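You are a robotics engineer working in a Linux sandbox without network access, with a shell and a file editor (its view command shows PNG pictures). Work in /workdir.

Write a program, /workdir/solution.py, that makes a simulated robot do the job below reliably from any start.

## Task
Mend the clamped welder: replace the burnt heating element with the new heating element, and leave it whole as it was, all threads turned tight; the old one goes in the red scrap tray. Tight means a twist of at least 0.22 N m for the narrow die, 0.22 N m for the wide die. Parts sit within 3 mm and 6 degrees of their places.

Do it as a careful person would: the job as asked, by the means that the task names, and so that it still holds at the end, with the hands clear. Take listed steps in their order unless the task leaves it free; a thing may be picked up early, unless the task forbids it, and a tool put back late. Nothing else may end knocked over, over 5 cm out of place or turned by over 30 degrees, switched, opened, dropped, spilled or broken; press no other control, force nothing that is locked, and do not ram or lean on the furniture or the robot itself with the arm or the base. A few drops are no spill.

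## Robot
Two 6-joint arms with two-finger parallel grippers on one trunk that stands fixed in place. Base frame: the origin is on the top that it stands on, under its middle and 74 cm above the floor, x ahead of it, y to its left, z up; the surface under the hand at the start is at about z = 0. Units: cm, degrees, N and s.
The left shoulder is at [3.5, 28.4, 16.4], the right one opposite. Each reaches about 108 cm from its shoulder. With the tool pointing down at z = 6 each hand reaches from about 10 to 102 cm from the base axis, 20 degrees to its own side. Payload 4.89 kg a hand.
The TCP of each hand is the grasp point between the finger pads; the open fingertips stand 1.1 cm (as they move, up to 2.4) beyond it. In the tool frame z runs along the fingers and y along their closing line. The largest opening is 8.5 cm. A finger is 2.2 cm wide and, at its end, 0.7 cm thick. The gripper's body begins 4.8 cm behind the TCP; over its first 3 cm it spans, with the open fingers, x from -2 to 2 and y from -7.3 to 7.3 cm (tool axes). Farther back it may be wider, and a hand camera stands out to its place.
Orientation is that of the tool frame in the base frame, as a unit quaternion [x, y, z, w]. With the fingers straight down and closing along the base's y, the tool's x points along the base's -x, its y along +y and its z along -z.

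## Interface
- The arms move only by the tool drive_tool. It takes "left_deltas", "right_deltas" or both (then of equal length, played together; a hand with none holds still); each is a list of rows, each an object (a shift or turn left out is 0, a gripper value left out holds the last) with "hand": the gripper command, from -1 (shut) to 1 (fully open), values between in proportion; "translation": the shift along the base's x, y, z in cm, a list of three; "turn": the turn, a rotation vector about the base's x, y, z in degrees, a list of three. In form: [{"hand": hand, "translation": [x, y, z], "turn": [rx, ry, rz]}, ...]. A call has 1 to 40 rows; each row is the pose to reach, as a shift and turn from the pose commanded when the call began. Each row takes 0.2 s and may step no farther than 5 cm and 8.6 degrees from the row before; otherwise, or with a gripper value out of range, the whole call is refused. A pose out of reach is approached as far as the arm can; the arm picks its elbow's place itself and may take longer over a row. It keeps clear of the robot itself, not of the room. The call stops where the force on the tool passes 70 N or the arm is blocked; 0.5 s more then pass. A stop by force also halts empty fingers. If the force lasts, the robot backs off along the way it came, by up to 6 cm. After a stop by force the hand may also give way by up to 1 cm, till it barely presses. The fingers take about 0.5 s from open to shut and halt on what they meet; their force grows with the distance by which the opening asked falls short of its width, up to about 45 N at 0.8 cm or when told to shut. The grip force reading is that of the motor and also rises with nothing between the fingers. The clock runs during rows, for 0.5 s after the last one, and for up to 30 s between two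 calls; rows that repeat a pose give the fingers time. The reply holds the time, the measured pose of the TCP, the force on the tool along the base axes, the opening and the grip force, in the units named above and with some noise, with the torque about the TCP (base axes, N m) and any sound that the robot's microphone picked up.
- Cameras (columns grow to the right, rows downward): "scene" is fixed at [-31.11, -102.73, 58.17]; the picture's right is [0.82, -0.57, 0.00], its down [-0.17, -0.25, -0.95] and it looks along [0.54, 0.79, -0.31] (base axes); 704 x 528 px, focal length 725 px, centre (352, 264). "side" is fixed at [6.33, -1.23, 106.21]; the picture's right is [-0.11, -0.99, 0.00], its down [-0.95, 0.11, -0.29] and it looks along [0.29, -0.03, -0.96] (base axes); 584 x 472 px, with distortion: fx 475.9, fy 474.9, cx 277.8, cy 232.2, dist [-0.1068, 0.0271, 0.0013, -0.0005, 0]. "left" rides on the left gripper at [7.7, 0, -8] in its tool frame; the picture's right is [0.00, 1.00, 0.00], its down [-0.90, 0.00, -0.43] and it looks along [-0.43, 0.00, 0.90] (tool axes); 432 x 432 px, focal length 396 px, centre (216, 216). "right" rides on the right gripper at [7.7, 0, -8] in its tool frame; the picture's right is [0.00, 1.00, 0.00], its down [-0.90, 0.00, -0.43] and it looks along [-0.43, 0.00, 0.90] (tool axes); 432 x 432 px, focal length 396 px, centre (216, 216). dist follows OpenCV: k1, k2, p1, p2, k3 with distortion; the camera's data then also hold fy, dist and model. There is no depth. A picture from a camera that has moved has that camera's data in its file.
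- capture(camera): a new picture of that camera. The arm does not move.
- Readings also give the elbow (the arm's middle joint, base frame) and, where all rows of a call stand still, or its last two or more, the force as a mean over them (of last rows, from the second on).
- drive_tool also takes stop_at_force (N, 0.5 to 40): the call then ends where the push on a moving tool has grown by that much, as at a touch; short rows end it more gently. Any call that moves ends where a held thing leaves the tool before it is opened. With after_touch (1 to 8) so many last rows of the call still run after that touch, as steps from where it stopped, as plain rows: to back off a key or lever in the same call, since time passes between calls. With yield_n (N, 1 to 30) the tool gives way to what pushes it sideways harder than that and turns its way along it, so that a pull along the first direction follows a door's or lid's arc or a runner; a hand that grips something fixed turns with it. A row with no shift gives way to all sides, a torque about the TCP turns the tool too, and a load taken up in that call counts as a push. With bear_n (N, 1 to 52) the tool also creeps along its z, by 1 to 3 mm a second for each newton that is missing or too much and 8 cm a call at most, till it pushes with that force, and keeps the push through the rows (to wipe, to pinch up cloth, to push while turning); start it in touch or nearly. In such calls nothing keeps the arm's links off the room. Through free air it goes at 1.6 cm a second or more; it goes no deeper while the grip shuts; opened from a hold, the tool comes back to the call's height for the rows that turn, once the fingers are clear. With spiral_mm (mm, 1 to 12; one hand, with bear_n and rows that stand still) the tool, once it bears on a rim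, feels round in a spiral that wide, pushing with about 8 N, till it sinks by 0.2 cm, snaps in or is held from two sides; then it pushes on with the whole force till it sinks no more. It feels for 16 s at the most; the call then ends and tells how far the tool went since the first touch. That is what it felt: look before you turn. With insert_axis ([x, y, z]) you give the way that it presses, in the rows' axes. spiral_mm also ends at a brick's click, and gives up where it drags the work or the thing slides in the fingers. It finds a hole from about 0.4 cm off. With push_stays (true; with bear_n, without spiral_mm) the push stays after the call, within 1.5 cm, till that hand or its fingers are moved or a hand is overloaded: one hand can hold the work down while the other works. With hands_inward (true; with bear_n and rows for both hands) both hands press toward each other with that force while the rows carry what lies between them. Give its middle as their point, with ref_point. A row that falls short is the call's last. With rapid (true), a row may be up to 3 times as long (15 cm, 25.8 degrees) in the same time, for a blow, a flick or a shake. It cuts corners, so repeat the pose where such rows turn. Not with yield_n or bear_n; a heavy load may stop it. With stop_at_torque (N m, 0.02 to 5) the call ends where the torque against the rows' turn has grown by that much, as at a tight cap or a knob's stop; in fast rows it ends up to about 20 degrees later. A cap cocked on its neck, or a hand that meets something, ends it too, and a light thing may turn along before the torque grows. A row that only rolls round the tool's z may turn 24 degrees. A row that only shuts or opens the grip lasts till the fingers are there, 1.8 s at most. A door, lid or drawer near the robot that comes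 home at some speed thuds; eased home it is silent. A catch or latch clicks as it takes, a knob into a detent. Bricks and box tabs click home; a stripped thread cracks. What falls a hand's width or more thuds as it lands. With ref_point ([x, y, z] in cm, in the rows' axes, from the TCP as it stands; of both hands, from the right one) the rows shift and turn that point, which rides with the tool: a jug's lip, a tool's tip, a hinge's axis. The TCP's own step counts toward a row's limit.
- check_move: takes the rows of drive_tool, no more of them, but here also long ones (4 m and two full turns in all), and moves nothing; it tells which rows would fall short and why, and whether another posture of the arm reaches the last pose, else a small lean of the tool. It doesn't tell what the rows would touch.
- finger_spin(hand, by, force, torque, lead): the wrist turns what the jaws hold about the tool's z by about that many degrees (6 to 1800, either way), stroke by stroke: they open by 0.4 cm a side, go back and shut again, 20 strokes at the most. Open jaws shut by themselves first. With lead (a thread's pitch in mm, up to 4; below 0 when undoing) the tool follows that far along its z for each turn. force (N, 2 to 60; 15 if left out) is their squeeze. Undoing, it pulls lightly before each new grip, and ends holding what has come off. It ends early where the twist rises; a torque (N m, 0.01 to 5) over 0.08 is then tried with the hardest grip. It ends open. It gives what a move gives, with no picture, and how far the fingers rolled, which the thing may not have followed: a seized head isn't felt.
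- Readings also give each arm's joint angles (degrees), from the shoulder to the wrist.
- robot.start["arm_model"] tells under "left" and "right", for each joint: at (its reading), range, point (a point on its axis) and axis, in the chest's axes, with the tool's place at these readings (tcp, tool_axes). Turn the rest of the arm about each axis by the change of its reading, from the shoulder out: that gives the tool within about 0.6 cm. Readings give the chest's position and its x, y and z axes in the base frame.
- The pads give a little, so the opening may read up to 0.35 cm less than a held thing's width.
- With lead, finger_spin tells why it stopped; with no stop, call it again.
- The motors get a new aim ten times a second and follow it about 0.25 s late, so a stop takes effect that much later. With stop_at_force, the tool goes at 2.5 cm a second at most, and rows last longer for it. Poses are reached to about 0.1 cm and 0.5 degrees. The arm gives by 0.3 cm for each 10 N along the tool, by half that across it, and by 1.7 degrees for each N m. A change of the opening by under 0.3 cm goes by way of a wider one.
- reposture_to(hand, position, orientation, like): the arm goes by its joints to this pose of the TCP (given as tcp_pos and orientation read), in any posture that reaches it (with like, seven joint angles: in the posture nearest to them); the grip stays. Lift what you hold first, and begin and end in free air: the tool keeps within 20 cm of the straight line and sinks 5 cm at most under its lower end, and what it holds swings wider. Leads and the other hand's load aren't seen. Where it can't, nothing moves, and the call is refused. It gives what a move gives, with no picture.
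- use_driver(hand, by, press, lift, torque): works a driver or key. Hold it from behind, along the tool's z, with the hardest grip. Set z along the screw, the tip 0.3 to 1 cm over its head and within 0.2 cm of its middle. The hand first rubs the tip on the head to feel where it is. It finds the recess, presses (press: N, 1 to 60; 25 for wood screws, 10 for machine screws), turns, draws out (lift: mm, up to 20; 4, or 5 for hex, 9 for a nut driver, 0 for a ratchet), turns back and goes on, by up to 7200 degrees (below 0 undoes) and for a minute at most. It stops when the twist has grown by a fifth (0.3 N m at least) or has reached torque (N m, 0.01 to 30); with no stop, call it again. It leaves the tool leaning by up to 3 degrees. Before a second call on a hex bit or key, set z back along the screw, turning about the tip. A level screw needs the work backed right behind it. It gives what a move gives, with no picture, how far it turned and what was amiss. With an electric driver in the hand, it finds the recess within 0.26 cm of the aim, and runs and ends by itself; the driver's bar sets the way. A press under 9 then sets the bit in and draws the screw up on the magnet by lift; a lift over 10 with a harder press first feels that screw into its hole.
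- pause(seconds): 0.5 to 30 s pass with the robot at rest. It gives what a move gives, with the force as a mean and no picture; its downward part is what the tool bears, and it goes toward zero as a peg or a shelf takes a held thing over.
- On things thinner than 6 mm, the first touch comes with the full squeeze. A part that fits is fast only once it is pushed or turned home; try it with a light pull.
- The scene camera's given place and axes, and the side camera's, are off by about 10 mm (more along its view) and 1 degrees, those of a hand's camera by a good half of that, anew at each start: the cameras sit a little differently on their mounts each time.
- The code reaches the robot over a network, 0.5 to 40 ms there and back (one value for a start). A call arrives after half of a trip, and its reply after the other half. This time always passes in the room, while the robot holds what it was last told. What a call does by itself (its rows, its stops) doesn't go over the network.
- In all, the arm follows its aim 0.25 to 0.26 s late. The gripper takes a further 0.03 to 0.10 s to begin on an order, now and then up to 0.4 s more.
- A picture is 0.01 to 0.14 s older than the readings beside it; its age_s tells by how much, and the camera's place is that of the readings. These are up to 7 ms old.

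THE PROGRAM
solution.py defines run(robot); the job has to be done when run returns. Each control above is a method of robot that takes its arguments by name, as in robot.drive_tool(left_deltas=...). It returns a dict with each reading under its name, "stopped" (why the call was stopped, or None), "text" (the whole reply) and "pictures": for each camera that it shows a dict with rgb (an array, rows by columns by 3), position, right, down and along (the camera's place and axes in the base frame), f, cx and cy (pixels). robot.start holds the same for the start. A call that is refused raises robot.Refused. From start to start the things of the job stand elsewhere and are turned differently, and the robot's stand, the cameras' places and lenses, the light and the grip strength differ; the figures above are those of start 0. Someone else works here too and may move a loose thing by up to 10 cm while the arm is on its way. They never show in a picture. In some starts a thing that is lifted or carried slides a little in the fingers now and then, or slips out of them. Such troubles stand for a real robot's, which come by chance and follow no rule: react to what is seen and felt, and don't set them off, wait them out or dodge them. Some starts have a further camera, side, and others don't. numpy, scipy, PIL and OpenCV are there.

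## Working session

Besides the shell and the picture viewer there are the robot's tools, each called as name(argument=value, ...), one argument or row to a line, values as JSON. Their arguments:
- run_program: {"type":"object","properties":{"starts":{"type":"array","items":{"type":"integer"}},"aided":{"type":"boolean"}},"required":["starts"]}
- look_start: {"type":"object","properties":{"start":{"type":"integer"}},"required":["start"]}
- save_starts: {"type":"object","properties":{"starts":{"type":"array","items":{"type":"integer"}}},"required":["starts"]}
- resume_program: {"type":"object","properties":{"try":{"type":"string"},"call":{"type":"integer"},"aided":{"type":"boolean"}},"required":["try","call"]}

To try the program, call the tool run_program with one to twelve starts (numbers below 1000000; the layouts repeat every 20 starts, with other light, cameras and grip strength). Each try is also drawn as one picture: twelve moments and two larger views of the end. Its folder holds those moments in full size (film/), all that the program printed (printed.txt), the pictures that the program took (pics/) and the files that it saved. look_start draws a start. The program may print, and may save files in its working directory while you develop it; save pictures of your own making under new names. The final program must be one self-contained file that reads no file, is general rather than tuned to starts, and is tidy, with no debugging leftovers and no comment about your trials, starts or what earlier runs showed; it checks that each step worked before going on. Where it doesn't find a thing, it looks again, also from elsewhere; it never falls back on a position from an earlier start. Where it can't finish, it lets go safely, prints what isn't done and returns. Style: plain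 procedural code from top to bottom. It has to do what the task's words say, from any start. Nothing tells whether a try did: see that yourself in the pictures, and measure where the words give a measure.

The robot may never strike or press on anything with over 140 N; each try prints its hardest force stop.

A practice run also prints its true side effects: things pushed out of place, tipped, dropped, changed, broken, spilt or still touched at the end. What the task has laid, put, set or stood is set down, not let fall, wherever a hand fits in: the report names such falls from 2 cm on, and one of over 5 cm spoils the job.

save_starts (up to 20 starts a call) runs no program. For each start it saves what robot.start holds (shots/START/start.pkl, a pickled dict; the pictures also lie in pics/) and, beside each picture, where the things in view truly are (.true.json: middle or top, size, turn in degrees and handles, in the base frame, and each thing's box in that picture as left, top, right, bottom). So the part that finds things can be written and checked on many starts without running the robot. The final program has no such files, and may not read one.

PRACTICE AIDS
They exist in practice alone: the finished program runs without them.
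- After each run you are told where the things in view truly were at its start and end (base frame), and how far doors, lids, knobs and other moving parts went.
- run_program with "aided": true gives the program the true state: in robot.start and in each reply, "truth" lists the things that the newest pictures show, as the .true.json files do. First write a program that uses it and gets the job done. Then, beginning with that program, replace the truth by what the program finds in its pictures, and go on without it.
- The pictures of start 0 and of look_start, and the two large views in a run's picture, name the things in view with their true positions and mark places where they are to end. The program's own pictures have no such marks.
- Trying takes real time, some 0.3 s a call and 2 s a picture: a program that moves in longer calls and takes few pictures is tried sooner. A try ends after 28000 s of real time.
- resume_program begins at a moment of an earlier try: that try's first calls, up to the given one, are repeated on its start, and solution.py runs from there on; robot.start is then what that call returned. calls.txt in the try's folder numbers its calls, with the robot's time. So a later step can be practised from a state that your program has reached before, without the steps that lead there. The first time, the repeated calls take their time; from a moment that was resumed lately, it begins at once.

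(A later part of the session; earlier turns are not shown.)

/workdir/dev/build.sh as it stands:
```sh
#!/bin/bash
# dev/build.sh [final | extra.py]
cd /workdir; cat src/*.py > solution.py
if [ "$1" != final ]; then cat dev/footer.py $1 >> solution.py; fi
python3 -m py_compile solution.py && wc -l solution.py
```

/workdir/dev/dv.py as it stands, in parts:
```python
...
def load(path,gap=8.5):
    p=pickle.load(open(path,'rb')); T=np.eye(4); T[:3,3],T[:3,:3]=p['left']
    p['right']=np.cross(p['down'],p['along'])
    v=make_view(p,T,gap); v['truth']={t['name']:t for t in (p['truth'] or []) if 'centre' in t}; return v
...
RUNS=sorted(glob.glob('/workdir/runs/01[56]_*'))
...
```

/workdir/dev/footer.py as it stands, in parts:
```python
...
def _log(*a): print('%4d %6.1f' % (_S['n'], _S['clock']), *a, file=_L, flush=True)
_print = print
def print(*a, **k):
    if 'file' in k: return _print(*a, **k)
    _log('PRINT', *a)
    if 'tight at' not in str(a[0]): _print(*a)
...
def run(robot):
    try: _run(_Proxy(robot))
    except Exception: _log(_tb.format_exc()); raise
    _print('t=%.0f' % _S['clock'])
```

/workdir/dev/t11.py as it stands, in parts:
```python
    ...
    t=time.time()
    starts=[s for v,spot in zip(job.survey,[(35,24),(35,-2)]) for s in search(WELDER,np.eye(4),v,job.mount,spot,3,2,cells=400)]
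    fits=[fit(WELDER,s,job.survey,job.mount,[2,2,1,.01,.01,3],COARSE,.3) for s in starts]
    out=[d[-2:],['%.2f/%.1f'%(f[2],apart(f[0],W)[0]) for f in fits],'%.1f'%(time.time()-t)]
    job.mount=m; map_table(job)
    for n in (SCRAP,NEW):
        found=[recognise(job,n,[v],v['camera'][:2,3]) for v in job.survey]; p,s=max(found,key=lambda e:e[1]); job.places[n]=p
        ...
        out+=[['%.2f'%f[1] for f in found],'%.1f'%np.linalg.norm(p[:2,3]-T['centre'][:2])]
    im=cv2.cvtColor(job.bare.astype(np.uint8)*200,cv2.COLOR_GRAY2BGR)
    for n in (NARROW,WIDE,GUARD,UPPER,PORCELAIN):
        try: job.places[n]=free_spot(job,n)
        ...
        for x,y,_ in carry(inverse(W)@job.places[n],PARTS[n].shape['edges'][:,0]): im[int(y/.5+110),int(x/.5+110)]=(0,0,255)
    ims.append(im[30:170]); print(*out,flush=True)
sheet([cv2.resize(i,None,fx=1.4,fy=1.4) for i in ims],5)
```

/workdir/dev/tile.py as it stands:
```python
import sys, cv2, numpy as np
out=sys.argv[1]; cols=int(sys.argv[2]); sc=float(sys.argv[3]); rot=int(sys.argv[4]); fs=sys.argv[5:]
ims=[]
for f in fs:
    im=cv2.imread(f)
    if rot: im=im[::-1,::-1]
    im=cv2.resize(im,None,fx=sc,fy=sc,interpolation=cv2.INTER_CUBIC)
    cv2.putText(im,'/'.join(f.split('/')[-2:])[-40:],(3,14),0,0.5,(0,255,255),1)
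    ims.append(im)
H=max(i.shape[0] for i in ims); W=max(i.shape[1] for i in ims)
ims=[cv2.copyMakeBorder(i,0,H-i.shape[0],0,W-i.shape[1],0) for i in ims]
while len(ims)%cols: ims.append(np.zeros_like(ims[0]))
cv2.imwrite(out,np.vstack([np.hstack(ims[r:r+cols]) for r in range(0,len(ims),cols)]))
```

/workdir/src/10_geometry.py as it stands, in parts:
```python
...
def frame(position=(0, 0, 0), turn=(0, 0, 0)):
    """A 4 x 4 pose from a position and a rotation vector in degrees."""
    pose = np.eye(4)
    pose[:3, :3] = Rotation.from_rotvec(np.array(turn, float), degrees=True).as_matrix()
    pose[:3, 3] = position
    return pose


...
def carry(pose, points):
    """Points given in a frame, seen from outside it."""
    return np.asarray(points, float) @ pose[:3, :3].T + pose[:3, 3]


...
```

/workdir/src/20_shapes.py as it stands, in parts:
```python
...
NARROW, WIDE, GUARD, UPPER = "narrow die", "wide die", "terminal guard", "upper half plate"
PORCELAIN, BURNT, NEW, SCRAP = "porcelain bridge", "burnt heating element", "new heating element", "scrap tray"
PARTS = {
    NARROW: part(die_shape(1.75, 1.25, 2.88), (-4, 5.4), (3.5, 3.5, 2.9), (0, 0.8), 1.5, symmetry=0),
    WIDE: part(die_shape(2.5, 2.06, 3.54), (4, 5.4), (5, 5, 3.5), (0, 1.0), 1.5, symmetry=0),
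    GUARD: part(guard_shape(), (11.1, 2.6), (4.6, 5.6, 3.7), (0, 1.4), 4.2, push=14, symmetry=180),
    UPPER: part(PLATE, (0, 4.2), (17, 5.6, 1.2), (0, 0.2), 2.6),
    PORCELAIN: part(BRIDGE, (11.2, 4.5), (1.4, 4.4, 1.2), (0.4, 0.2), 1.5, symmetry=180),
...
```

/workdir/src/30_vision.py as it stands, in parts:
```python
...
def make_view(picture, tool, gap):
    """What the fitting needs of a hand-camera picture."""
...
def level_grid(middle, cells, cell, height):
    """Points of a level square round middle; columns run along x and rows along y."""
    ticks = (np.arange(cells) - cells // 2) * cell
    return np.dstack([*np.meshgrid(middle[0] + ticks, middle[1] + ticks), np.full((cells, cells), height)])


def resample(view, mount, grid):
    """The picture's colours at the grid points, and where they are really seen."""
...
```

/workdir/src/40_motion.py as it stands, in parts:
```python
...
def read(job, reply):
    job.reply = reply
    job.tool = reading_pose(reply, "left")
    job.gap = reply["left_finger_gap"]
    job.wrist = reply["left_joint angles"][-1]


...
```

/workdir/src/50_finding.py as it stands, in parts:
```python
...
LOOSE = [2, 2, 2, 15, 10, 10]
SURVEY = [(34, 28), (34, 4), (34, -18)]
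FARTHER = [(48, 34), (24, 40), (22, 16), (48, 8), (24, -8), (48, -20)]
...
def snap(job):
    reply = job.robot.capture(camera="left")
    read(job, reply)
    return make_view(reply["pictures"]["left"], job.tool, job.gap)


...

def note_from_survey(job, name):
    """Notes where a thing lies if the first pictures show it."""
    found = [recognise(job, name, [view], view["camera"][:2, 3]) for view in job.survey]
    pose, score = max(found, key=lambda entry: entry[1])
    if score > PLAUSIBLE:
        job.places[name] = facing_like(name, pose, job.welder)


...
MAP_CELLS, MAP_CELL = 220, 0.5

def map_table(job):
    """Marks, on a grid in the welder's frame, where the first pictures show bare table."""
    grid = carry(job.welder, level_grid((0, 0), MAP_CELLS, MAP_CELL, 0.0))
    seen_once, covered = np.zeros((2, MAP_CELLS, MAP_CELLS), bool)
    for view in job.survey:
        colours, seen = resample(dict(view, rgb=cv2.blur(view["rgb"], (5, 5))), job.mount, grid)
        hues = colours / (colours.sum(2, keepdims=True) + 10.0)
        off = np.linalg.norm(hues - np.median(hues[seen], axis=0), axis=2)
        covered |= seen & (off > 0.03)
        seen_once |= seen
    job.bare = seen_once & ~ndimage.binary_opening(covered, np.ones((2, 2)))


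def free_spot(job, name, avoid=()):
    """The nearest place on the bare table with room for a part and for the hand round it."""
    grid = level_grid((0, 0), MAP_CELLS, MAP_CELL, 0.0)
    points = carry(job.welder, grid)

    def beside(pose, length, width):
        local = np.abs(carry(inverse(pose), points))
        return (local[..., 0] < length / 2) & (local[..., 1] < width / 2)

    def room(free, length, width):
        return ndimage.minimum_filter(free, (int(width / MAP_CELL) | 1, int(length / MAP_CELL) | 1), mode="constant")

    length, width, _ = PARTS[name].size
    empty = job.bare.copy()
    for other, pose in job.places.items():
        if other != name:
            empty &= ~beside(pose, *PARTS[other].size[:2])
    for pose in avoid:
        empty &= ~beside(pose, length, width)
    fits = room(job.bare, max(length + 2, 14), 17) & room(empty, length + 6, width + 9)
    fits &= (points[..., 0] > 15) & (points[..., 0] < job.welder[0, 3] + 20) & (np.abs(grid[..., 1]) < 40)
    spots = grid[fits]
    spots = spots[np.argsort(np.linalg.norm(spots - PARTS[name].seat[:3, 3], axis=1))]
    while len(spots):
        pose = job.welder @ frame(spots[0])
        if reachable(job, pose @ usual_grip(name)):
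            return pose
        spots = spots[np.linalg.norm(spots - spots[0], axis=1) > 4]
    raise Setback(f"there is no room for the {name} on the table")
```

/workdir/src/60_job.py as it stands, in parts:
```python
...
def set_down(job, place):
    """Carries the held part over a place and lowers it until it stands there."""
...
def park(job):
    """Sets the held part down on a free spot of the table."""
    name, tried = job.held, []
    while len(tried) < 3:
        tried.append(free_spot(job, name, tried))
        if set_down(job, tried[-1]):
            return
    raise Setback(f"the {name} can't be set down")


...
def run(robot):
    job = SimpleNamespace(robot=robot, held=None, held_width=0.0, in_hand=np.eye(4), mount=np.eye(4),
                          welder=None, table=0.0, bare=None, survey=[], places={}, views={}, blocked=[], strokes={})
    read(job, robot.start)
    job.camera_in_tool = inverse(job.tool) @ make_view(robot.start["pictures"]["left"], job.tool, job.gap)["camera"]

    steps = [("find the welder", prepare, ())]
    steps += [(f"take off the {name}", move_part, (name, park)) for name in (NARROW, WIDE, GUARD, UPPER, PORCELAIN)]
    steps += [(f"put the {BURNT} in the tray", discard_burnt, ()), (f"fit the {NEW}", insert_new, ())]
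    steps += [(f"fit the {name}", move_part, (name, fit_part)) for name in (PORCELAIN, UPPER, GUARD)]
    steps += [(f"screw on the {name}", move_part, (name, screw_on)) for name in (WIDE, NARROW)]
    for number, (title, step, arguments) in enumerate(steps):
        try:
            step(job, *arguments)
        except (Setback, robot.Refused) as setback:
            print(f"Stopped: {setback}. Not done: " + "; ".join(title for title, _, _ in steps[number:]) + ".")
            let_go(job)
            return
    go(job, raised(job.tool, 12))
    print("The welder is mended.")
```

View /workdir/dev/v1.png

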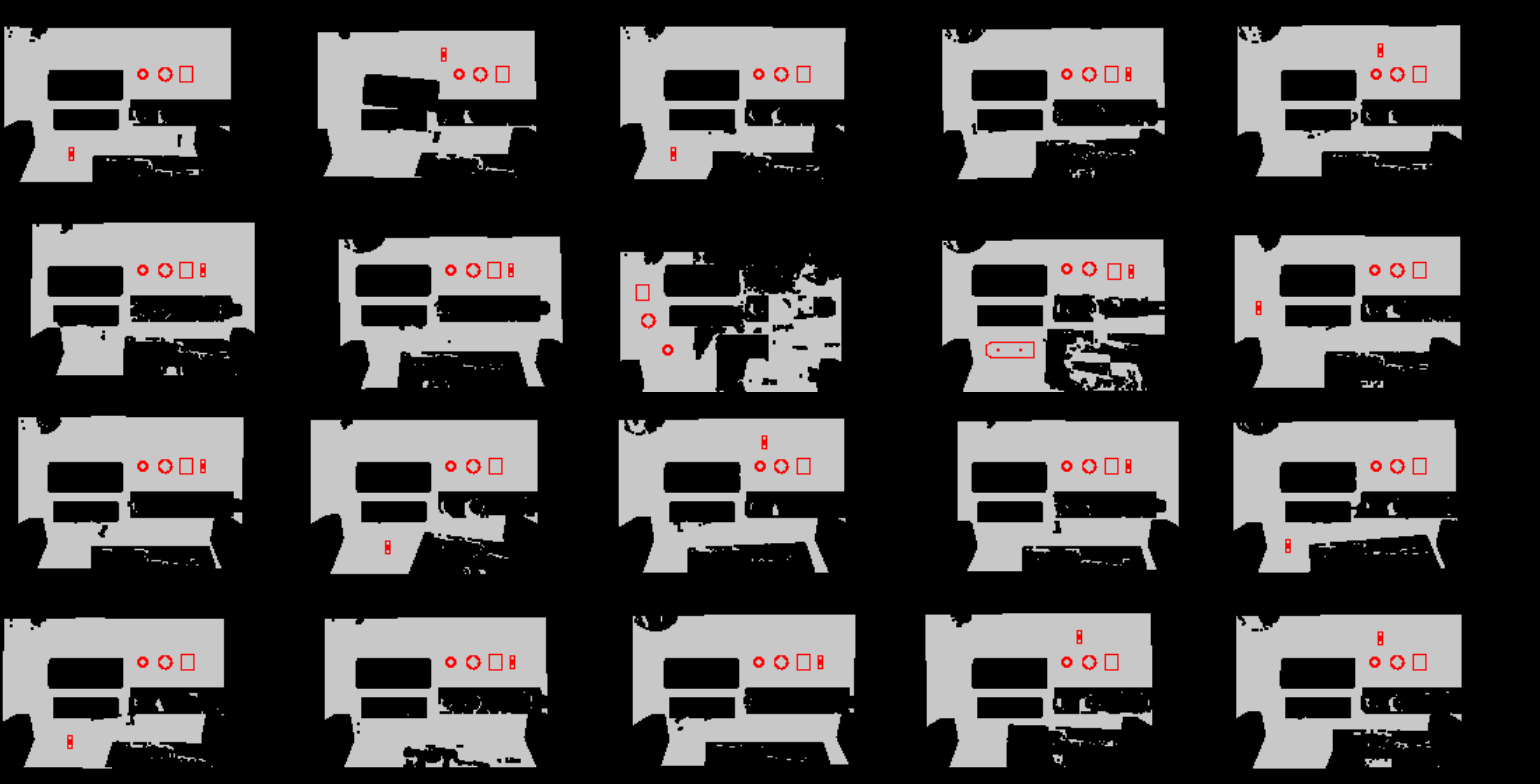

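```bash
cd /workdir; python3 - <<'E'
s=open('src/50_finding.py').read()
a=s.index('def map_table'); b=s.index('def free_spot')
s=s[:a]+'''def map_table(job):
    """Marks, on a grid in the welder's frame, where the first pictures show the colour of the bare table."""
    grid = level_grid((0, 0), MAP_CELLS, MAP_CELL, 0.0)
    layers = [resample(dict(view, rgb=cv2.blur(view["rgb"], (5, 5))), job.mount, carry(job.welder, grid))
              for view in job.survey]
    colours, seen = map(np.array, zip(*layers))
    hues = colours / (colours.sum(3, keepdims=True) + 10.0)
    beside_welder = seen & (np.abs(grid[..., 1]) > 6) & (np.abs(grid[..., 1]) < 13)
    covered = seen & (np.linalg.norm(hues - np.median(hues[beside_welder], axis=0), axis=3) > 0.03)
    job.bare = seen.any(0) & ~ndimage.binary_opening(covered.any(0), np.ones((2, 2)))


'''+s[b:]
s=s.replace('''    for other, pose in job.places.items():
        if other != name:
            empty &= ~beside(pose, *PARTS[other].size[:2])
    for pose in avoid:
        empty &= ~beside(pose, length, width)
    fits = room(job.bare, max(length + 2, 14), 17) & room(empty, length + 6, width + 9)
    fits &= (points[..., 0] > 15) & (points[..., 0] < job.welder[0, 3] + 20) & (np.abs(grid[..., 1]) < 40)
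''','''    for other, pose in [*job.places.items(), *job.spots.items()]:
        if other != name:
            empty &= ~beside(pose, *PARTS[other].size[:2])
    for pose in avoid:
        empty &= ~beside(pose, length, width)
    fits = room(empty & ~beside(job.welder @ frame((10.5, 0, 0)), 39, 10), length + 5, 13.5)
    fits &= (points[..., 0] > 15) & (points[..., 0] < job.welder[0, 3] + 20) & (np.abs(grid[..., 0]) < 45)
''')
s=s.replace("SURVEY = [(34, 28), (34, 4), (34, -18)]","SURVEY = [(34, 32), (34, 9), (34, -14)]")
open('src/50_finding.py','w').write(s)
s=open('src/60_job.py').read()
s=s.replace('''    name, tried = job.held, []
    while len(tried) < 3:
        tried.append(free_spot(job, name, tried))
        if set_down(job, tried[-1]):
            return
''','''    name, tried = job.held, []
    while len(tried) < 3:
        tried.append(job.spots.pop(name) if name in job.spots else free_spot(job, name, tried))
        if set_down(job, tried[-1]):
            return
''')
s=s.replace('''        note_from_survey(job, name)
''','''        note_from_survey(job, name)
    for name in (UPPER, GUARD, PORCELAIN, WIDE, NARROW):
        job.spots[name] = free_spot(job, name)
''')
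s=s.replace("places={}, views={},","places={}, spots={}, views={},")
open('src/60_job.py','w').write(s)
s=open('dev/t11.py').read()
a=s.index("    starts=["); b=s.index("    job.mount=m")
s=s[:a]+"    out=[d[-2:]]; job.spots={}\n"+s[b:]
a=s.index("    for n in (SCRAP,NEW)"); b=s.index("    im=cv2.cvt")
s=s[:a]+"    job.places[NEW]=pickle.load(open('/workdir/dev/el.pkl','rb'))[d]@frame((-7.5,0,0))\n"+s[b:]
s=s.replace("(NARROW,WIDE,GUARD,UPPER,PORCELAIN)","(UPPER,GUARD,PORCELAIN,WIDE,NARROW)").replace("; print(*out,flush=True)","; len(out)>1 and print(*out)")
open('dev/t11.py','w').write(s)
E
dev/build.sh; python3 dev/t11.py
```

```text
1125 solution.py
```

View /workdir/dev/v1.png

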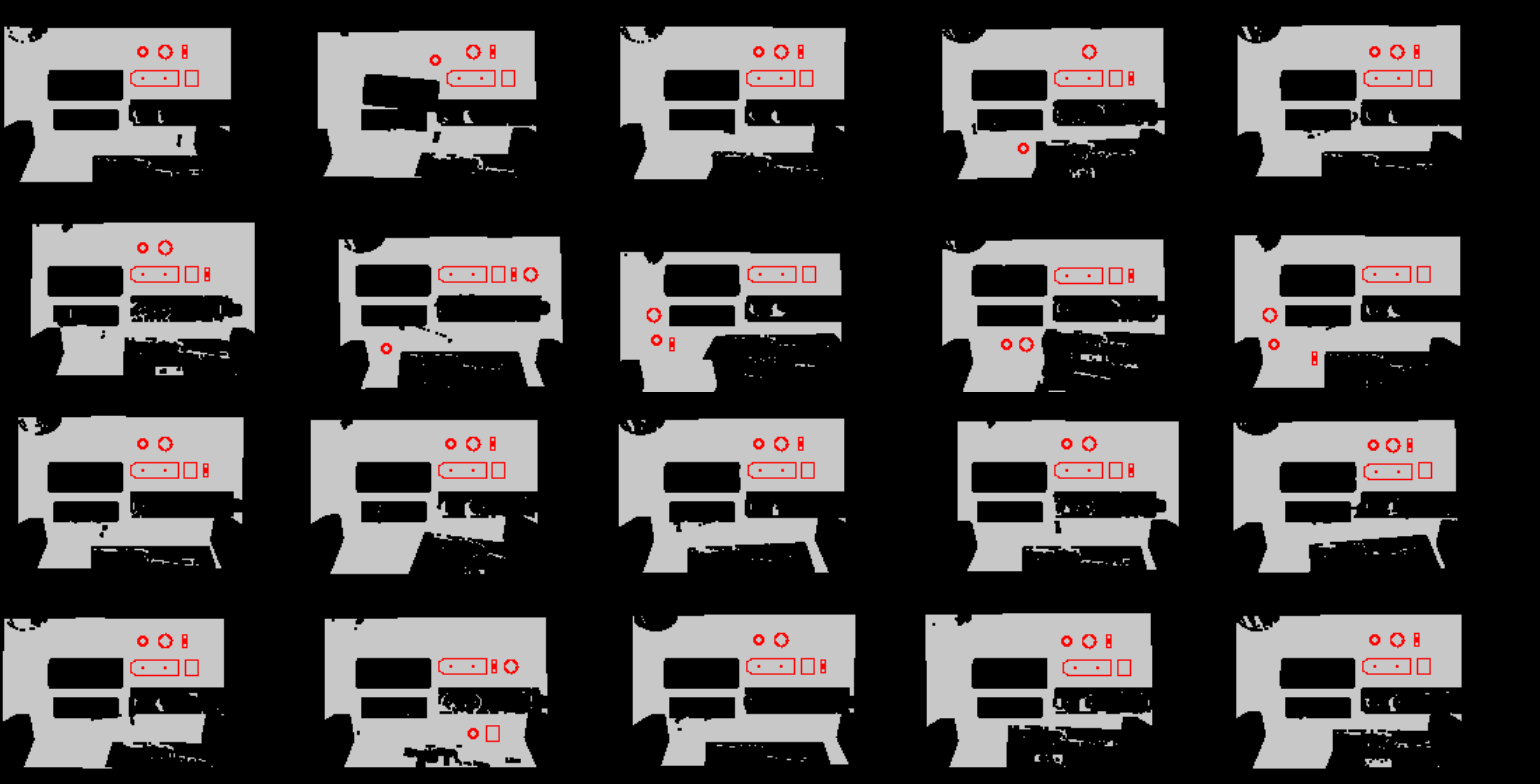

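```bash
cd /workdir; python3 dev/tile.py dev/v1.png 3 0.9 0 runs/016_start36/s1.png runs/015_start27/s1.png runs/015_start28/s1.png; python3 - <<'E'
exec(open('/workdir/dev/dv.py').read())
cal=pickle.load(open('/workdir/dev/cal.pkl','rb'))
for d in RUNS:
    W,m=cal[d]; v=load(d+'/s1.pkl'); g=level_grid((0,0),220,.5,0)
    c,seen=resample(dict(v,rgb=cv2.blur(v['rgb'],(5,5))),m,carry(W,g)); c=c.astype(float)
    T=seen&(g[...,1]<-7)&(g[...,1]>-20)&(g[...,0]>-6); Lf=seen&(g[...,1]>20)&(np.abs(g[...,0])<12)
    h=c/(c.sum(2,keepdims=True)+10); h0=np.median(h[T],0); off=np.linalg.norm(h-h0,axis=2); L=c.mean(2)
    print(d[-2:],np.median(c[T],0),'off',np.percentile(off[T],[50,99])*100,'leaf',np.percentile(off[Lf],[20,50])*100,'L',np.percentile(L[T],[1,99])/np.median(L[T]),'leafL',np.percentile(L[Lf],[50,80])/np.median(L[T]))
E
```

```text
20 [126. 145. 130.] off [0.27 0.77] leaf [3.83 4.11] L [0.77 1.1 ] leafL [1.41 1.53]
21 [145. 162. 146.] off [0.24 1.  ] leaf [3.67 3.86] L [0.71 1.14] leafL [1.31 1.41]
22 [147. 165. 135.] off [0.31 0.89] leaf [3.81 3.87] L [0.73 1.13] leafL [1.41 1.43]
23 [111. 147. 148.] off [0.28 0.71] leaf [3.15 3.59] L [0.77 1.14] leafL [1.44 1.68]
24 [120. 147. 134.] off [0.32 0.84] leaf [3.97 4.05] L [0.75 1.14] leafL [1.5  1.51]
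25 [144. 161. 138.] off [0.25 0.91] leaf [2.94 3.21] L [0.78 1.17] leafL [1.29 1.47]
26 [ 97. 108.  90.] off [0.46 1.18] leaf [3.98 4.27] L [0.68 1.42] leafL [1.92 2.11]
27 [ 90. 101.  84.] off [0.33 1.1 ] leaf [4.23 4.34] L [0.87 1.59] leafL [2.01 2.06]
28 [ 91. 116. 106.] off [0.55 1.16] leaf [4.22 4.42] L [0.74 1.43] leafL [1.7  1.85]
29 [108. 117.  98.] off [0.54 0.98] leaf [3.79 4.14] L [0.7  1.25] leafL [1.72 1.76]
30 [143. 161. 135.] off [0.32 0.93] leaf [3.38 3.77] L [0.72 1.22] leafL [1.05 1.42]
31 [152. 179. 157.] off [0.18 0.74] leaf [3.15 3.58] L [0.82 1.11] leafL [1.47 1.54]
32 [122. 146. 132.] off [0.32 0.89] leaf [3.99 4.12] L [0.72 1.16] leafL [1.37 1.39]
33 [141. 164. 142.] off [0.25 1.09] leaf [3.47 3.74] L [0.74 1.17] leafL [1.04 1.41]
34 [ 99. 115. 102.] off [0.27 0.82] leaf [4.22 4.35] L [0.74 1.14] leafL [1.51 1.53]
35 [135. 167. 160.] off [0.3  0.89] leaf [3.74 3.99] L [0.69 1.16] leafL [1.34 1.37]
36 [172. 189. 164.] off [0.24 0.92] leaf [2.46 2.72] L [0.74 1.13] leafL [1.01 1.41]
37 [112. 133. 117.] off [0.32 0.79] leaf [3.71 4.22] L [0.73 1.18] leafL [1.09 1.57]
38 [144. 160. 138.] off [0.3  0.81] leaf [3.47 3.89] L [0.74 1.13] leafL [1.49 1.51]
39 [141. 171. 159.] off [0.26 0.85] leaf [2.99 3.77] L [0.8  1.12] leafL [1.39 1.52]
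```

View /workdir/dev/v1.png

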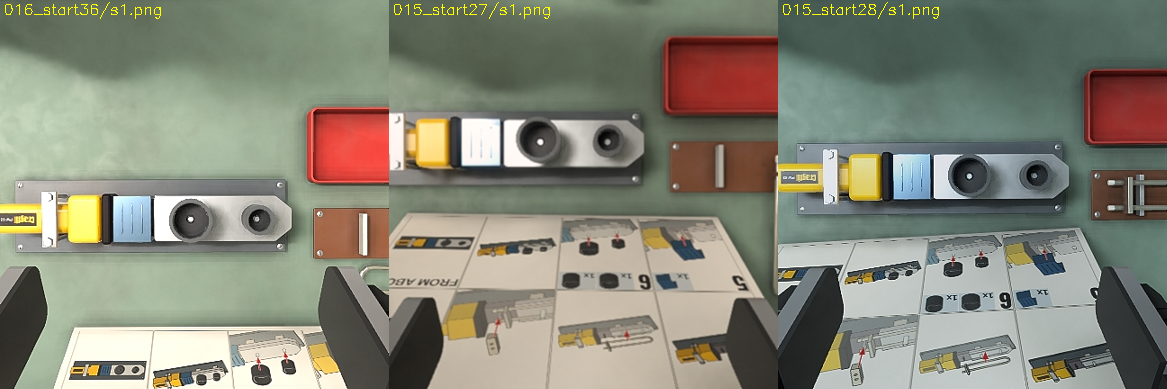

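```bash
cd /workdir; sed -i 's/axis=3) > 0.03)/axis=3) > 0.018)/; s/spots - PARTS\[name\].seat\[:3, 3\], axis=1/spots - PARTS[name].seat[:3, 3] + (0, 12, 0), axis=1/' src/50_finding.py; dev/build.sh
```

```text
1125 solution.py
```

run_program(
  starts=[0,27],
  aided=true,
)

```text
start 0: the program crashed; ended at 5 s after 4 calls; force stops 0; side effects: none; picture: runs/017_start0/film.png
truly, at the start (base frame, cm): new heating element middle [47.5, -4.2, 0.9], turned -87.0 degrees; upper half plate middle [38.2, -3.0, 4.8], turned -90.0 degrees; terminal guard middle [38.2, -14.1, 4.4], turned -90.0 degrees; narrow die middle [38.2, 1.0, 6.9], turned -90.0 degrees; wide die middle [38.2, -7.0, 7.2], turned -90.0 degrees; red scrap tray top [28.7, 21.5, 0.4], turned -90.0 degrees; leaflet middle [63.1, -2.0, 13.3], turned -90.0 degrees; red scrap tray middle [28.7, 21.5, 1.1], turned -90.0 degrees
truly, at the end (base frame, cm): new heating element middle [47.5, -4.2, 0.9], turned -87.0 degrees; upper half plate middle [38.2, -3.0, 4.8], turned -90.0 degrees; terminal guard middle [38.2, -14.1, 4.4], turned -90.0 degrees; narrow die middle [38.2, 1.0, 6.9], turned -90.0 degrees; wide die middle [38.2, -7.0, 7.2], turned -90.0 degrees; red scrap tray top [28.7, 21.5, 0.4], turned -90.0 degrees; red scrap tray middle [28.7, 21.5, 1.1], turned -90.0 degrees
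Traceback (most recent call last):
  File "solution.py", line 1123, in run
    try: _run(_Proxy(robot))
         ~~~~^^^^^^^^^^^^^^^
  File "solution.py", line 1060, in run
    step(job, *arguments)
    ~~~~^^^^^^^^^^^^^^^^^
  File "solution.py", line 1027, in prepare
    find_welder(job)
    ~~~~~~~~~~~^^^^^
  File "solution.py", line 1099, in f
    try: out = g(*a, **k)
               ~^^^^^^^^^
  File "solution.py", line 594, in find_welder
    surveyed = [look(job, (x, y, 0), 50) for x, y in spots]
                ~~~~^^^^^^^^^^^^^^^^^^^^
  File "solution.py", line 582, in look
    return snap(job)
  File "solution.py", line 1099, in f
    try: out = g(*a, **k)
               ~^^^^^^^^^
  File "solution.py", line 572, in snap
    read(job, reply)
    ~~~~^^^^^^^^^^^^
  File "solution.py", line 423, in read
    job.tool = reading_pose(reply, "left")
               ~~~~~~~~~~~~^^^^^^^^^^^^^^^
  File "solution.py", line 416, in reading_pose
    pose = frame(reply[hand + "_tcp_pos"])
                 ~~~~~^^^^^^^^^^^^^^^^^^^
KeyError: 'left_tcp_pos'

start 27: the program crashed; ended at 6 s after 4 calls; force stops 0; side effects: none; picture: runs/017_start27/film.png
truly, at the start (base frame, cm): new heating element middle [39.3, 25.8, 1.8], turned -179.0 degrees; upper half plate middle [28.2, -3.0, 4.8], turned -90.0 degrees; terminal guard middle [28.2, -14.1, 4.4], turned -90.0 degrees; narrow die middle [28.2, 1.0, 6.9], turned -90.0 degrees; wide die middle [28.2, -7.0, 7.2], turned -90.0 degrees; red scrap tray top [18.7, 21.5, 0.4], turned -90.0 degrees; leaflet middle [46.9, -4.8, 13.3], turned -91.0 degrees; red scrap tray middle [18.7, 21.5, 1.1], turned -90.0 degrees
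truly, at the end (base frame, cm): new heating element middle [39.3, 25.8, 1.8], turned -179.0 degrees; upper half plate middle [28.2, -3.0, 4.8], turned -90.0 degrees; terminal guard middle [28.2, -14.1, 4.4], turned -90.0 degrees; narrow die middle [28.2, 1.0, 6.9], turned -90.0 degrees; wide die middle [28.2, -7.0, 7.2], turned -90.0 degrees; red scrap tray top [18.7, 21.5, 0.4], turned -90.0 degrees; red scrap tray middle [18.7, 21.5, 1.1], turned -90.0 degrees
Traceback (most recent call last):
  File "solution.py", line 1123, in run
    try: _run(_Proxy(robot))
         ~~~~^^^^^^^^^^^^^^^
  File "solution.py", line 1060, in run
    step(job, *arguments)
    ~~~~^^^^^^^^^^^^^^^^^
  File "solution.py", line 1027, in prepare
    find_welder(job)
    ~~~~~~~~~~~^^^^^
  File "solution.py", line 1099, in f
    try: out = g(*a, **k)
               ~^^^^^^^^^
  File "solution.py", line 594, in find_welder
    surveyed = [look(job, (x, y, 0), 50) for x, y in spots]
                ~~~~^^^^^^^^^^^^^^^^^^^^
  File "solution.py", line 582, in look
    return snap(job)
  File "solution.py", line 1099, in f
    try: out = g(*a, **k)
               ~^^^^^^^^^
  File "solution.py", line 572, in snap
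    read(job, reply)
    ~~~~^^^^^^^^^^^^
  File "solution.py", line 423, in read
    job.tool = reading_pose(reply, "left")
               ~~~~~~~~~~~~^^^^^^^^^^^^^^^
  File "solution.py", line 416, in reading_pose
    pose = frame(reply[hand + "_tcp_pos"])
                 ~~~~~^^^^^^^^^^^^^^^^^^^
KeyError: 'left_tcp_pos'
```

```bash
cd /workdir; python3 - <<'E'
s=open('src/50_finding.py').read()
s=s.replace('''    reply = job.robot.capture(camera="left")
    read(job, reply)
    return make_view(reply["pictures"]["left"], job.tool, job.gap)''','''    return make_view(job.robot.capture(camera="left")["pictures"]["left"], job.tool, job.gap)''')
open('src/50_finding.py','w').write(s)
s=open('dev/footer.py').read()
s=s.replace("except Exception: _log(_tb.format_exc()); raise","except Exception: _log(_tb.format_exc()); _print('CRASH', _tb.format_exc()[-300:])")
open('dev/footer.py','w').write(s)
E
dev/build.sh; wc -l src/*
```

```text
1123 solution.py
    7 src/00_head.py
  174 src/10_geometry.py
   75 src/20_shapes.py
  144 src/30_vision.py
  156 src/40_motion.py
  207 src/50_finding.py
  301 src/60_job.py
 1064 total
```

run_program(
  starts=[0],
  aided=true,
)

```text
start 0: the program ran to its end; ended at 425 s after 288 calls; force stops 0; side effects: none; picture: runs/018_start0/film.png
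truly, at the start (base frame, cm): new heating element middle [47.5, -4.2, 0.9], turned -87.0 degrees; upper half plate middle [38.2, -3.0, 4.8], turned -90.0 degrees; terminal guard middle [38.2, -14.1, 4.4], turned -90.0 degrees; narrow die middle [38.2, 1.0, 6.9], turned -90.0 degrees; wide die middle [38.2, -7.0, 7.2], turned -90.0 degrees; red scrap tray top [28.7, 21.5, 0.4], turned -90.0 degrees; leaflet middle [63.1, -2.0, 13.3], turned -90.0 degrees; red scrap tray middle [28.7, 21.5, 1.1], turned -90.0 degrees
truly, at the end (base frame, cm): new heating element middle [47.5, -4.2, 0.9], turned -87.0 degrees; upper half plate middle [26.4, -3.5, 0.6], turned -90.0 degrees; porcelain bridge middle [26.2, -22.3, 0.6], turned -90.0 degrees; terminal guard middle [26.2, -16.7, 1.8], turned -90.0 degrees; narrow die middle [16.6, 1.0, 1.5], turned -172.0 degrees; wide die middle [16.9, -6.9, 1.8], turned -166.0 degrees; burnt heating element middle [38.2, -5.3, 4.7], turned -90.0 degrees; red scrap tray top [28.7, 21.5, 0.4], turned -90.0 degrees; red scrap tray middle [28.7, 21.5, 1.1], turned -90.0 degrees
Stopped: the arm was stopped on its way. Not done: put the burnt heating element in the tray; fit the new heating element; fit the porcelain bridge; fit the upper half plate; fit the terminal guard; screw on the wide die; screw on the narrow die.
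t=425
```

```bash
cd /workdir; f=runs/018_start0/log.txt; grep -v '   \. \|    fit' $f | cut -c1-230 | head -70; echo; tail -14 $f | cut -c1-300
```

```text
  35   52.1 WELDER [38.2  -3.08  0.01] y-90.0 t0.0 [ 0.44 -0.1  -0.86] [0.32 0.07 0.04] T [38.2, -3.0, 4.8] y-90.0 t0 z[4.2, 5.4]
  35   52.1 RECOG scrap tray [28.69 21.47 -0.13] y89.9 t0.8 0.76
  35   52.1 RECOG scrap tray [28.74 21.42 -0.07] y-90.5 t0.5 0.58
  35   52.1 RECOG scrap tray [37.8  -6.72  0.04] y-89.8 t0.1 0.40
  35   52.1 RECOG new heating element [35.34 23.77 -1.67] y-88.6 t12.2 0.41
  35   52.1 RECOG new heating element [35.36 24.69 -0.27] y87.5 t3.8 0.36
  35   52.1 RECOG new heating element [47.08 -4.4   0.85] y-86.6 t2.8 0.75
  36   52.1 check every row is in reach
  36   52.1 SPOT upper half plate [26.2  -3.58  0.01] y-90.0 t0.0
  37   52.1 check every row is in reach
  37   52.1 SPOT terminal guard [ 26.2  -17.08   0.01] y-90.0 t0.0
  38   52.1 check every row is in reach
  38   52.1 SPOT porcelain bridge [ 26.21 -22.58   0.01] y-90.0 t0.0
  39   52.1 check every row is in reach
  39   52.1 SPOT wide die [16.7  -7.09  0.  ] y-90.0 t0.0
  40   52.1 check every row is in reach
  40   52.1 SPOT narrow die [16.69  0.91  0.  ] y-90.0 t0.0
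  42   66.2 CONFIRM narrow die [38.19  0.92  5.39] y-90.0 t0.1 d [ 0.01 -0.   -0.02] T [38.2, 1.0, 6.9] y-90.0 t0 z[5.4, 8.3]
  59   87.2 FEEL narrow die True [38.16  1.03  5.48] y127.4 t0.0 seat [-0.11 -0.03  0.07]
  71  104.1 FEEL narrow die True [38.21  0.99  5.66] y126.3 t0.4 seat [-0.07  0.02  0.25]
  80  118.4 FEEL narrow die True [38.24  0.98  5.74] y126.6 t0.1 seat [-0.06  0.04  0.33]
  88  131.8 FEEL narrow die True [38.24  0.95  5.9 ] y126.8 t0.2 seat [-0.03  0.04  0.49]
 100  148.2 FEEL narrow die True [38.23  0.96  5.98] y126.5 t0.1 seat [-0.04  0.03  0.57]
 106  159.7 FEEL narrow die True [38.16  1.04  6.19] y126.8 t0.5 seat [-0.12 -0.03  0.78]
 117  177.1 FEEL narrow die False [38.17  0.94  7.48] y127.0 t0.1 seat [-0.02 -0.03  2.07]
 118  178.6 FEEL narrow die False [38.27  0.91  9.38] y127.0 t0.1 seat [0.01 0.07 3.97]
 121  187.7 INHAND narrow die [ 0.11 -0.03 -0.01] [-0.   -0.73  0.  ] [16.66  0.85  3.88] y-90.0 t0.7 T [16.7, 0.9, 5.2] y-173.0 t0 z[3.8, 6.7]
 123  190.8 FEEL narrow die False [16.71  0.96  0.89] y-90.0 t0.1 seat [ -0.05 -21.48  -4.52]
 124  193.2 FEEL narrow die True [16.6   0.89  0.14] y-90.0 t0.1 seat [  0.02 -21.59  -5.27]
 126  195.3 DONE narrow die park
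 129  199.3 CONFIRM wide die [38.21 -7.05  5.45] y-90.0 t0.1 d [-0.03  0.01  0.05] T [38.2, -7.0, 7.2] y-90.0 t0 z[5.4, 8.9]
 145  219.9 FEEL wide die True [38.2  -6.96  5.6 ] y120.7 t0.4 seat [-0.12  0.    0.2 ]
 157  236.9 FEEL wide die True [38.27 -7.08  5.67] y120.7 t0.5 seat [-0.    0.07  0.27]
 166  251.0 FEEL wide die True [38.23 -7.04  5.77] y120.7 t0.3 seat [-0.04  0.04  0.37]
 172  262.4 FEEL wide die True [38.16 -6.94  5.88] y120.9 t0.1 seat [-0.14 -0.03  0.48]
 184  279.5 FEEL wide die True [38.24 -7.04  6.02] y120.5 t0.5 seat [-0.04  0.05  0.62]
 196  297.0 FEEL wide die True [38.22 -7.04  6.08] y120.0 t0.0 seat [-0.04  0.02  0.68]
 208  314.7 FEEL wide die False [38.22 -6.96  7.36] y120.0 t0.4 seat [-0.12  0.02  1.96]
 209  316.2 FEEL wide die False [38.08 -7.14  9.36] y120.0 t0.3 seat [ 0.07 -0.12  3.96]
 212  325.3 INHAND wide die [ 0.14 -0.02 -0.05] [ 0.1  -0.53 -0.  ] [16.61 -7.19  3.96] y-90.2 t0.6 T [16.6, -7.1, 5.7] y-167.0 t0 z[3.9, 7.5]
 214  328.6 FEEL wide die False [16.89 -7.05  0.71] y-89.7 t0.2 seat [ -0.04 -21.31  -4.69]
 215  330.9 FEEL wide die True [16.84 -7.    0.01] y-89.7 t0.2 seat [ -0.09 -21.36  -5.39]
 217  332.9 DONE wide die park
 220  336.4 CONFIRM terminal guard [ 38.16 -14.23   2.51] y-89.8 t0.2 d [ 0.05 -0.04 -0.1 ] T [38.2, -14.1, 4.4] y-90.0 t0 z[2.6, 6.3]
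 229  348.9 FEEL terminal guard False [ 38.18 -14.1    7.25] y-90.0 t0.0 seat [-0.08 -0.02  4.64]
 231  351.3 INHAND terminal guard [ 0.13  0.   -0.17] [0.16 0.29 0.13] [ 26.2  -17.34   3.99] y-89.9 t0.5 T [26.2, -17.1, 5.9] y-90.0 t0 z[4.0, 7.7]
 233  354.5 FEEL terminal guard False [ 26.18 -16.93   0.61] y-90.0 t0.1 seat [  2.75 -12.03  -2.  ]
 234  356.8 FEEL terminal guard True [ 26.17 -16.92  -0.02] y-90.0 t0.1 seat [  2.74 -12.04  -2.63]
 236  358.9 DONE terminal guard park
 239  362.1 CONFIRM upper half plate [38.19 -3.06  4.25] y-90.0 t0.0 d [-0.01 -0.    0.04] T [38.2, -3.0, 4.8] y-90.0 t0 z[4.2, 5.4]
 251  376.3 FEEL upper half plate False [38.12 -3.07  7.41] y-90.0 t0.0 seat [-0.01 -0.08  3.2 ]
 253  378.6 INHAND upper half plate [ 0.05 -0.04  0.01] [-0.22  0.14  0.04] [26.08 -3.6   3.95] y-90.1 t0.1 T [26.1, -3.5, 4.5] y-90.0 t0 z[3.9, 5.1]
 255  381.8 FEEL upper half plate False [26.27 -3.55  0.7 ] y-89.6 t0.1 seat [  0.46 -11.93  -3.51]
 256  384.1 FEEL upper half plate True [26.36 -3.54  0.06] y-89.6 t0.1 seat [  0.45 -11.84  -4.15]
 258  386.2 DONE upper half plate park
 261  389.4 CONFIRM porcelain bridge [ 38.18 -14.29   4.5 ] y-90.1 t0.0 d [ 0.01 -0.02 -0.  ] T [38.2, -14.2, 5.1] y-90.0 t0 z[4.5, 5.7]
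 275  404.8 FEEL porcelain bridge False [ 38.23 -14.19   6.51] y-90.0 t0.1 seat [-0.09  0.03  2.  ]
 277  407.3 INHAND porcelain bridge [ 0.02 -0.02 -0.05] [0.14 0.13 0.12] [ 26.16 -22.83   3.81] y-90.0 t0.1 T [26.2, -22.7, 4.4] y-90.0 t0 z[3.8, 5.0]
 279  410.5 FEEL porcelain bridge False [ 26.19 -22.4    0.74] y-90.0 t0.1 seat [  8.11 -12.02  -3.77]
 280  413.2 FEEL porcelain bridge True [ 26.24 -22.45  -0.05] y-90.0 t0.1 seat [  8.16 -11.97  -4.56]
 282  415.3 DONE porcelain bridge park
 287  423.9 locate RAISED the arm was stopped on its way
 287  423.9 PRINT Stopped: the arm was stopped on its way. Not done: put the burnt heating element in the tray; fit the new heating element; fit the porcelain bridge; fit the upper half plate; fit the terminal guard; screw on the 

 279  410.5   . 7 {'translation': [0.0, 0.0, -2.8]} {'stop_at_force': 4} [26.21, -22.77, 3.16] F [-0.4, 0.1, -0.3] T [-0.04, -0.03, 0.02] g 4.4 44.7 j -29.0 
 279  410.5 FEEL porcelain bridge False [ 26.19 -22.4    0.74] y-90.0 t0.1 seat [  8.11 -12.02  -3.77]
 280  413.2   . 15 {'translation': [0.0, 0.0, -1.5]} {'stop_at_force': 3} [26.26, -22.82, 2.37] F [0.2, 0.5, 0.3] T [-0.03, 0.01, 0.02] g 4.4 44.6 j -29.0 stopped in row 11 (left hand): the force on the tool changed by as much as was asked; the 
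 280  413.2 FEEL porcelain bridge True [ 26.24 -22.45  -0.05] y-90.0 t0.1 seat [  8.16 -11.97  -4.56]
 281  414.1   . 1 {'hand': 0.29} {} [26.25, -22.82, 2.36] F [0.0, -0.9, 0.1] T [0.01, -0.01, 0.01] g 5.49 0.2 j -29.0 
 282  415.3   . 3 {'translation': [0.0, 0.0, 4.2], 'turn': [-0.0, -0.0, 0.0]} {} [26.25, -22.68, 6.59] F [0.2, 0.0, -0.4] T [-0.02, -0.02, 0.05] g 5.49 0.0 j -29.0 
 282  415.3 DONE porcelain bridge park
 283  420.3   . 22 {'translation': [5.69, 44.24, 19.92], 'turn': [19.77, 19.59, 88.57]} {} [31.9, 21.45, 26.55] F [-0.1, -0.2, -0.2] T [0.0, 0.0, -0.01] g 5.49 0.0 j 9.8 
 284  421.2   . 2 {'translation': [0.0, -0.0, 0.0], 'turn': [0.0, 0.0, 0.0]} {} [31.89, 21.42, 26.55] F [-0.2, 0.8, -0.2] T [0.0, 0.01, 0.02] g 5.49 0.0 j 9.9 
 285  422.0   . 1 {'translation': [0, 0, 0]} {} [31.89, 21.42, 26.55] F [0.2, -0.5, 0.8] T [-0.03, 0.0, 0.01] g 5.49 0.1 j 9.9 
 287  423.9   . 8 {'translation': [-9.31, 0.14, -4.67], 'turn': [0.23, -25.07, -0.23]} {} [23.15, 21.61, 26.21] F [0.6, 0.5, 0.1] T [0.0, -0.01, -0.01] g 5.49 0.1 j 19.7 stopped in row 7 (left hand): the arm was blocked (forearm on something outside); the comm
 287  423.9 locate RAISED the arm was stopped on its way
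 287  423.9 PRINT Stopped: the arm was stopped on its way. Not done: put the burnt heating element in the tray; fit the new heating element; fit the porcelain bridge; fit the upper half plate; fit the terminal guard; screw on the wide die; screw on the narrow die.
 288  425.0   . 3 {'translation': [0, 0, 6]} {} [23.16, 21.63, 32.14] F [-0.1, 0.3, 0.7] T [-0.01, -0.01, 0.01] g 5.49 0.0 j 19.7 
```

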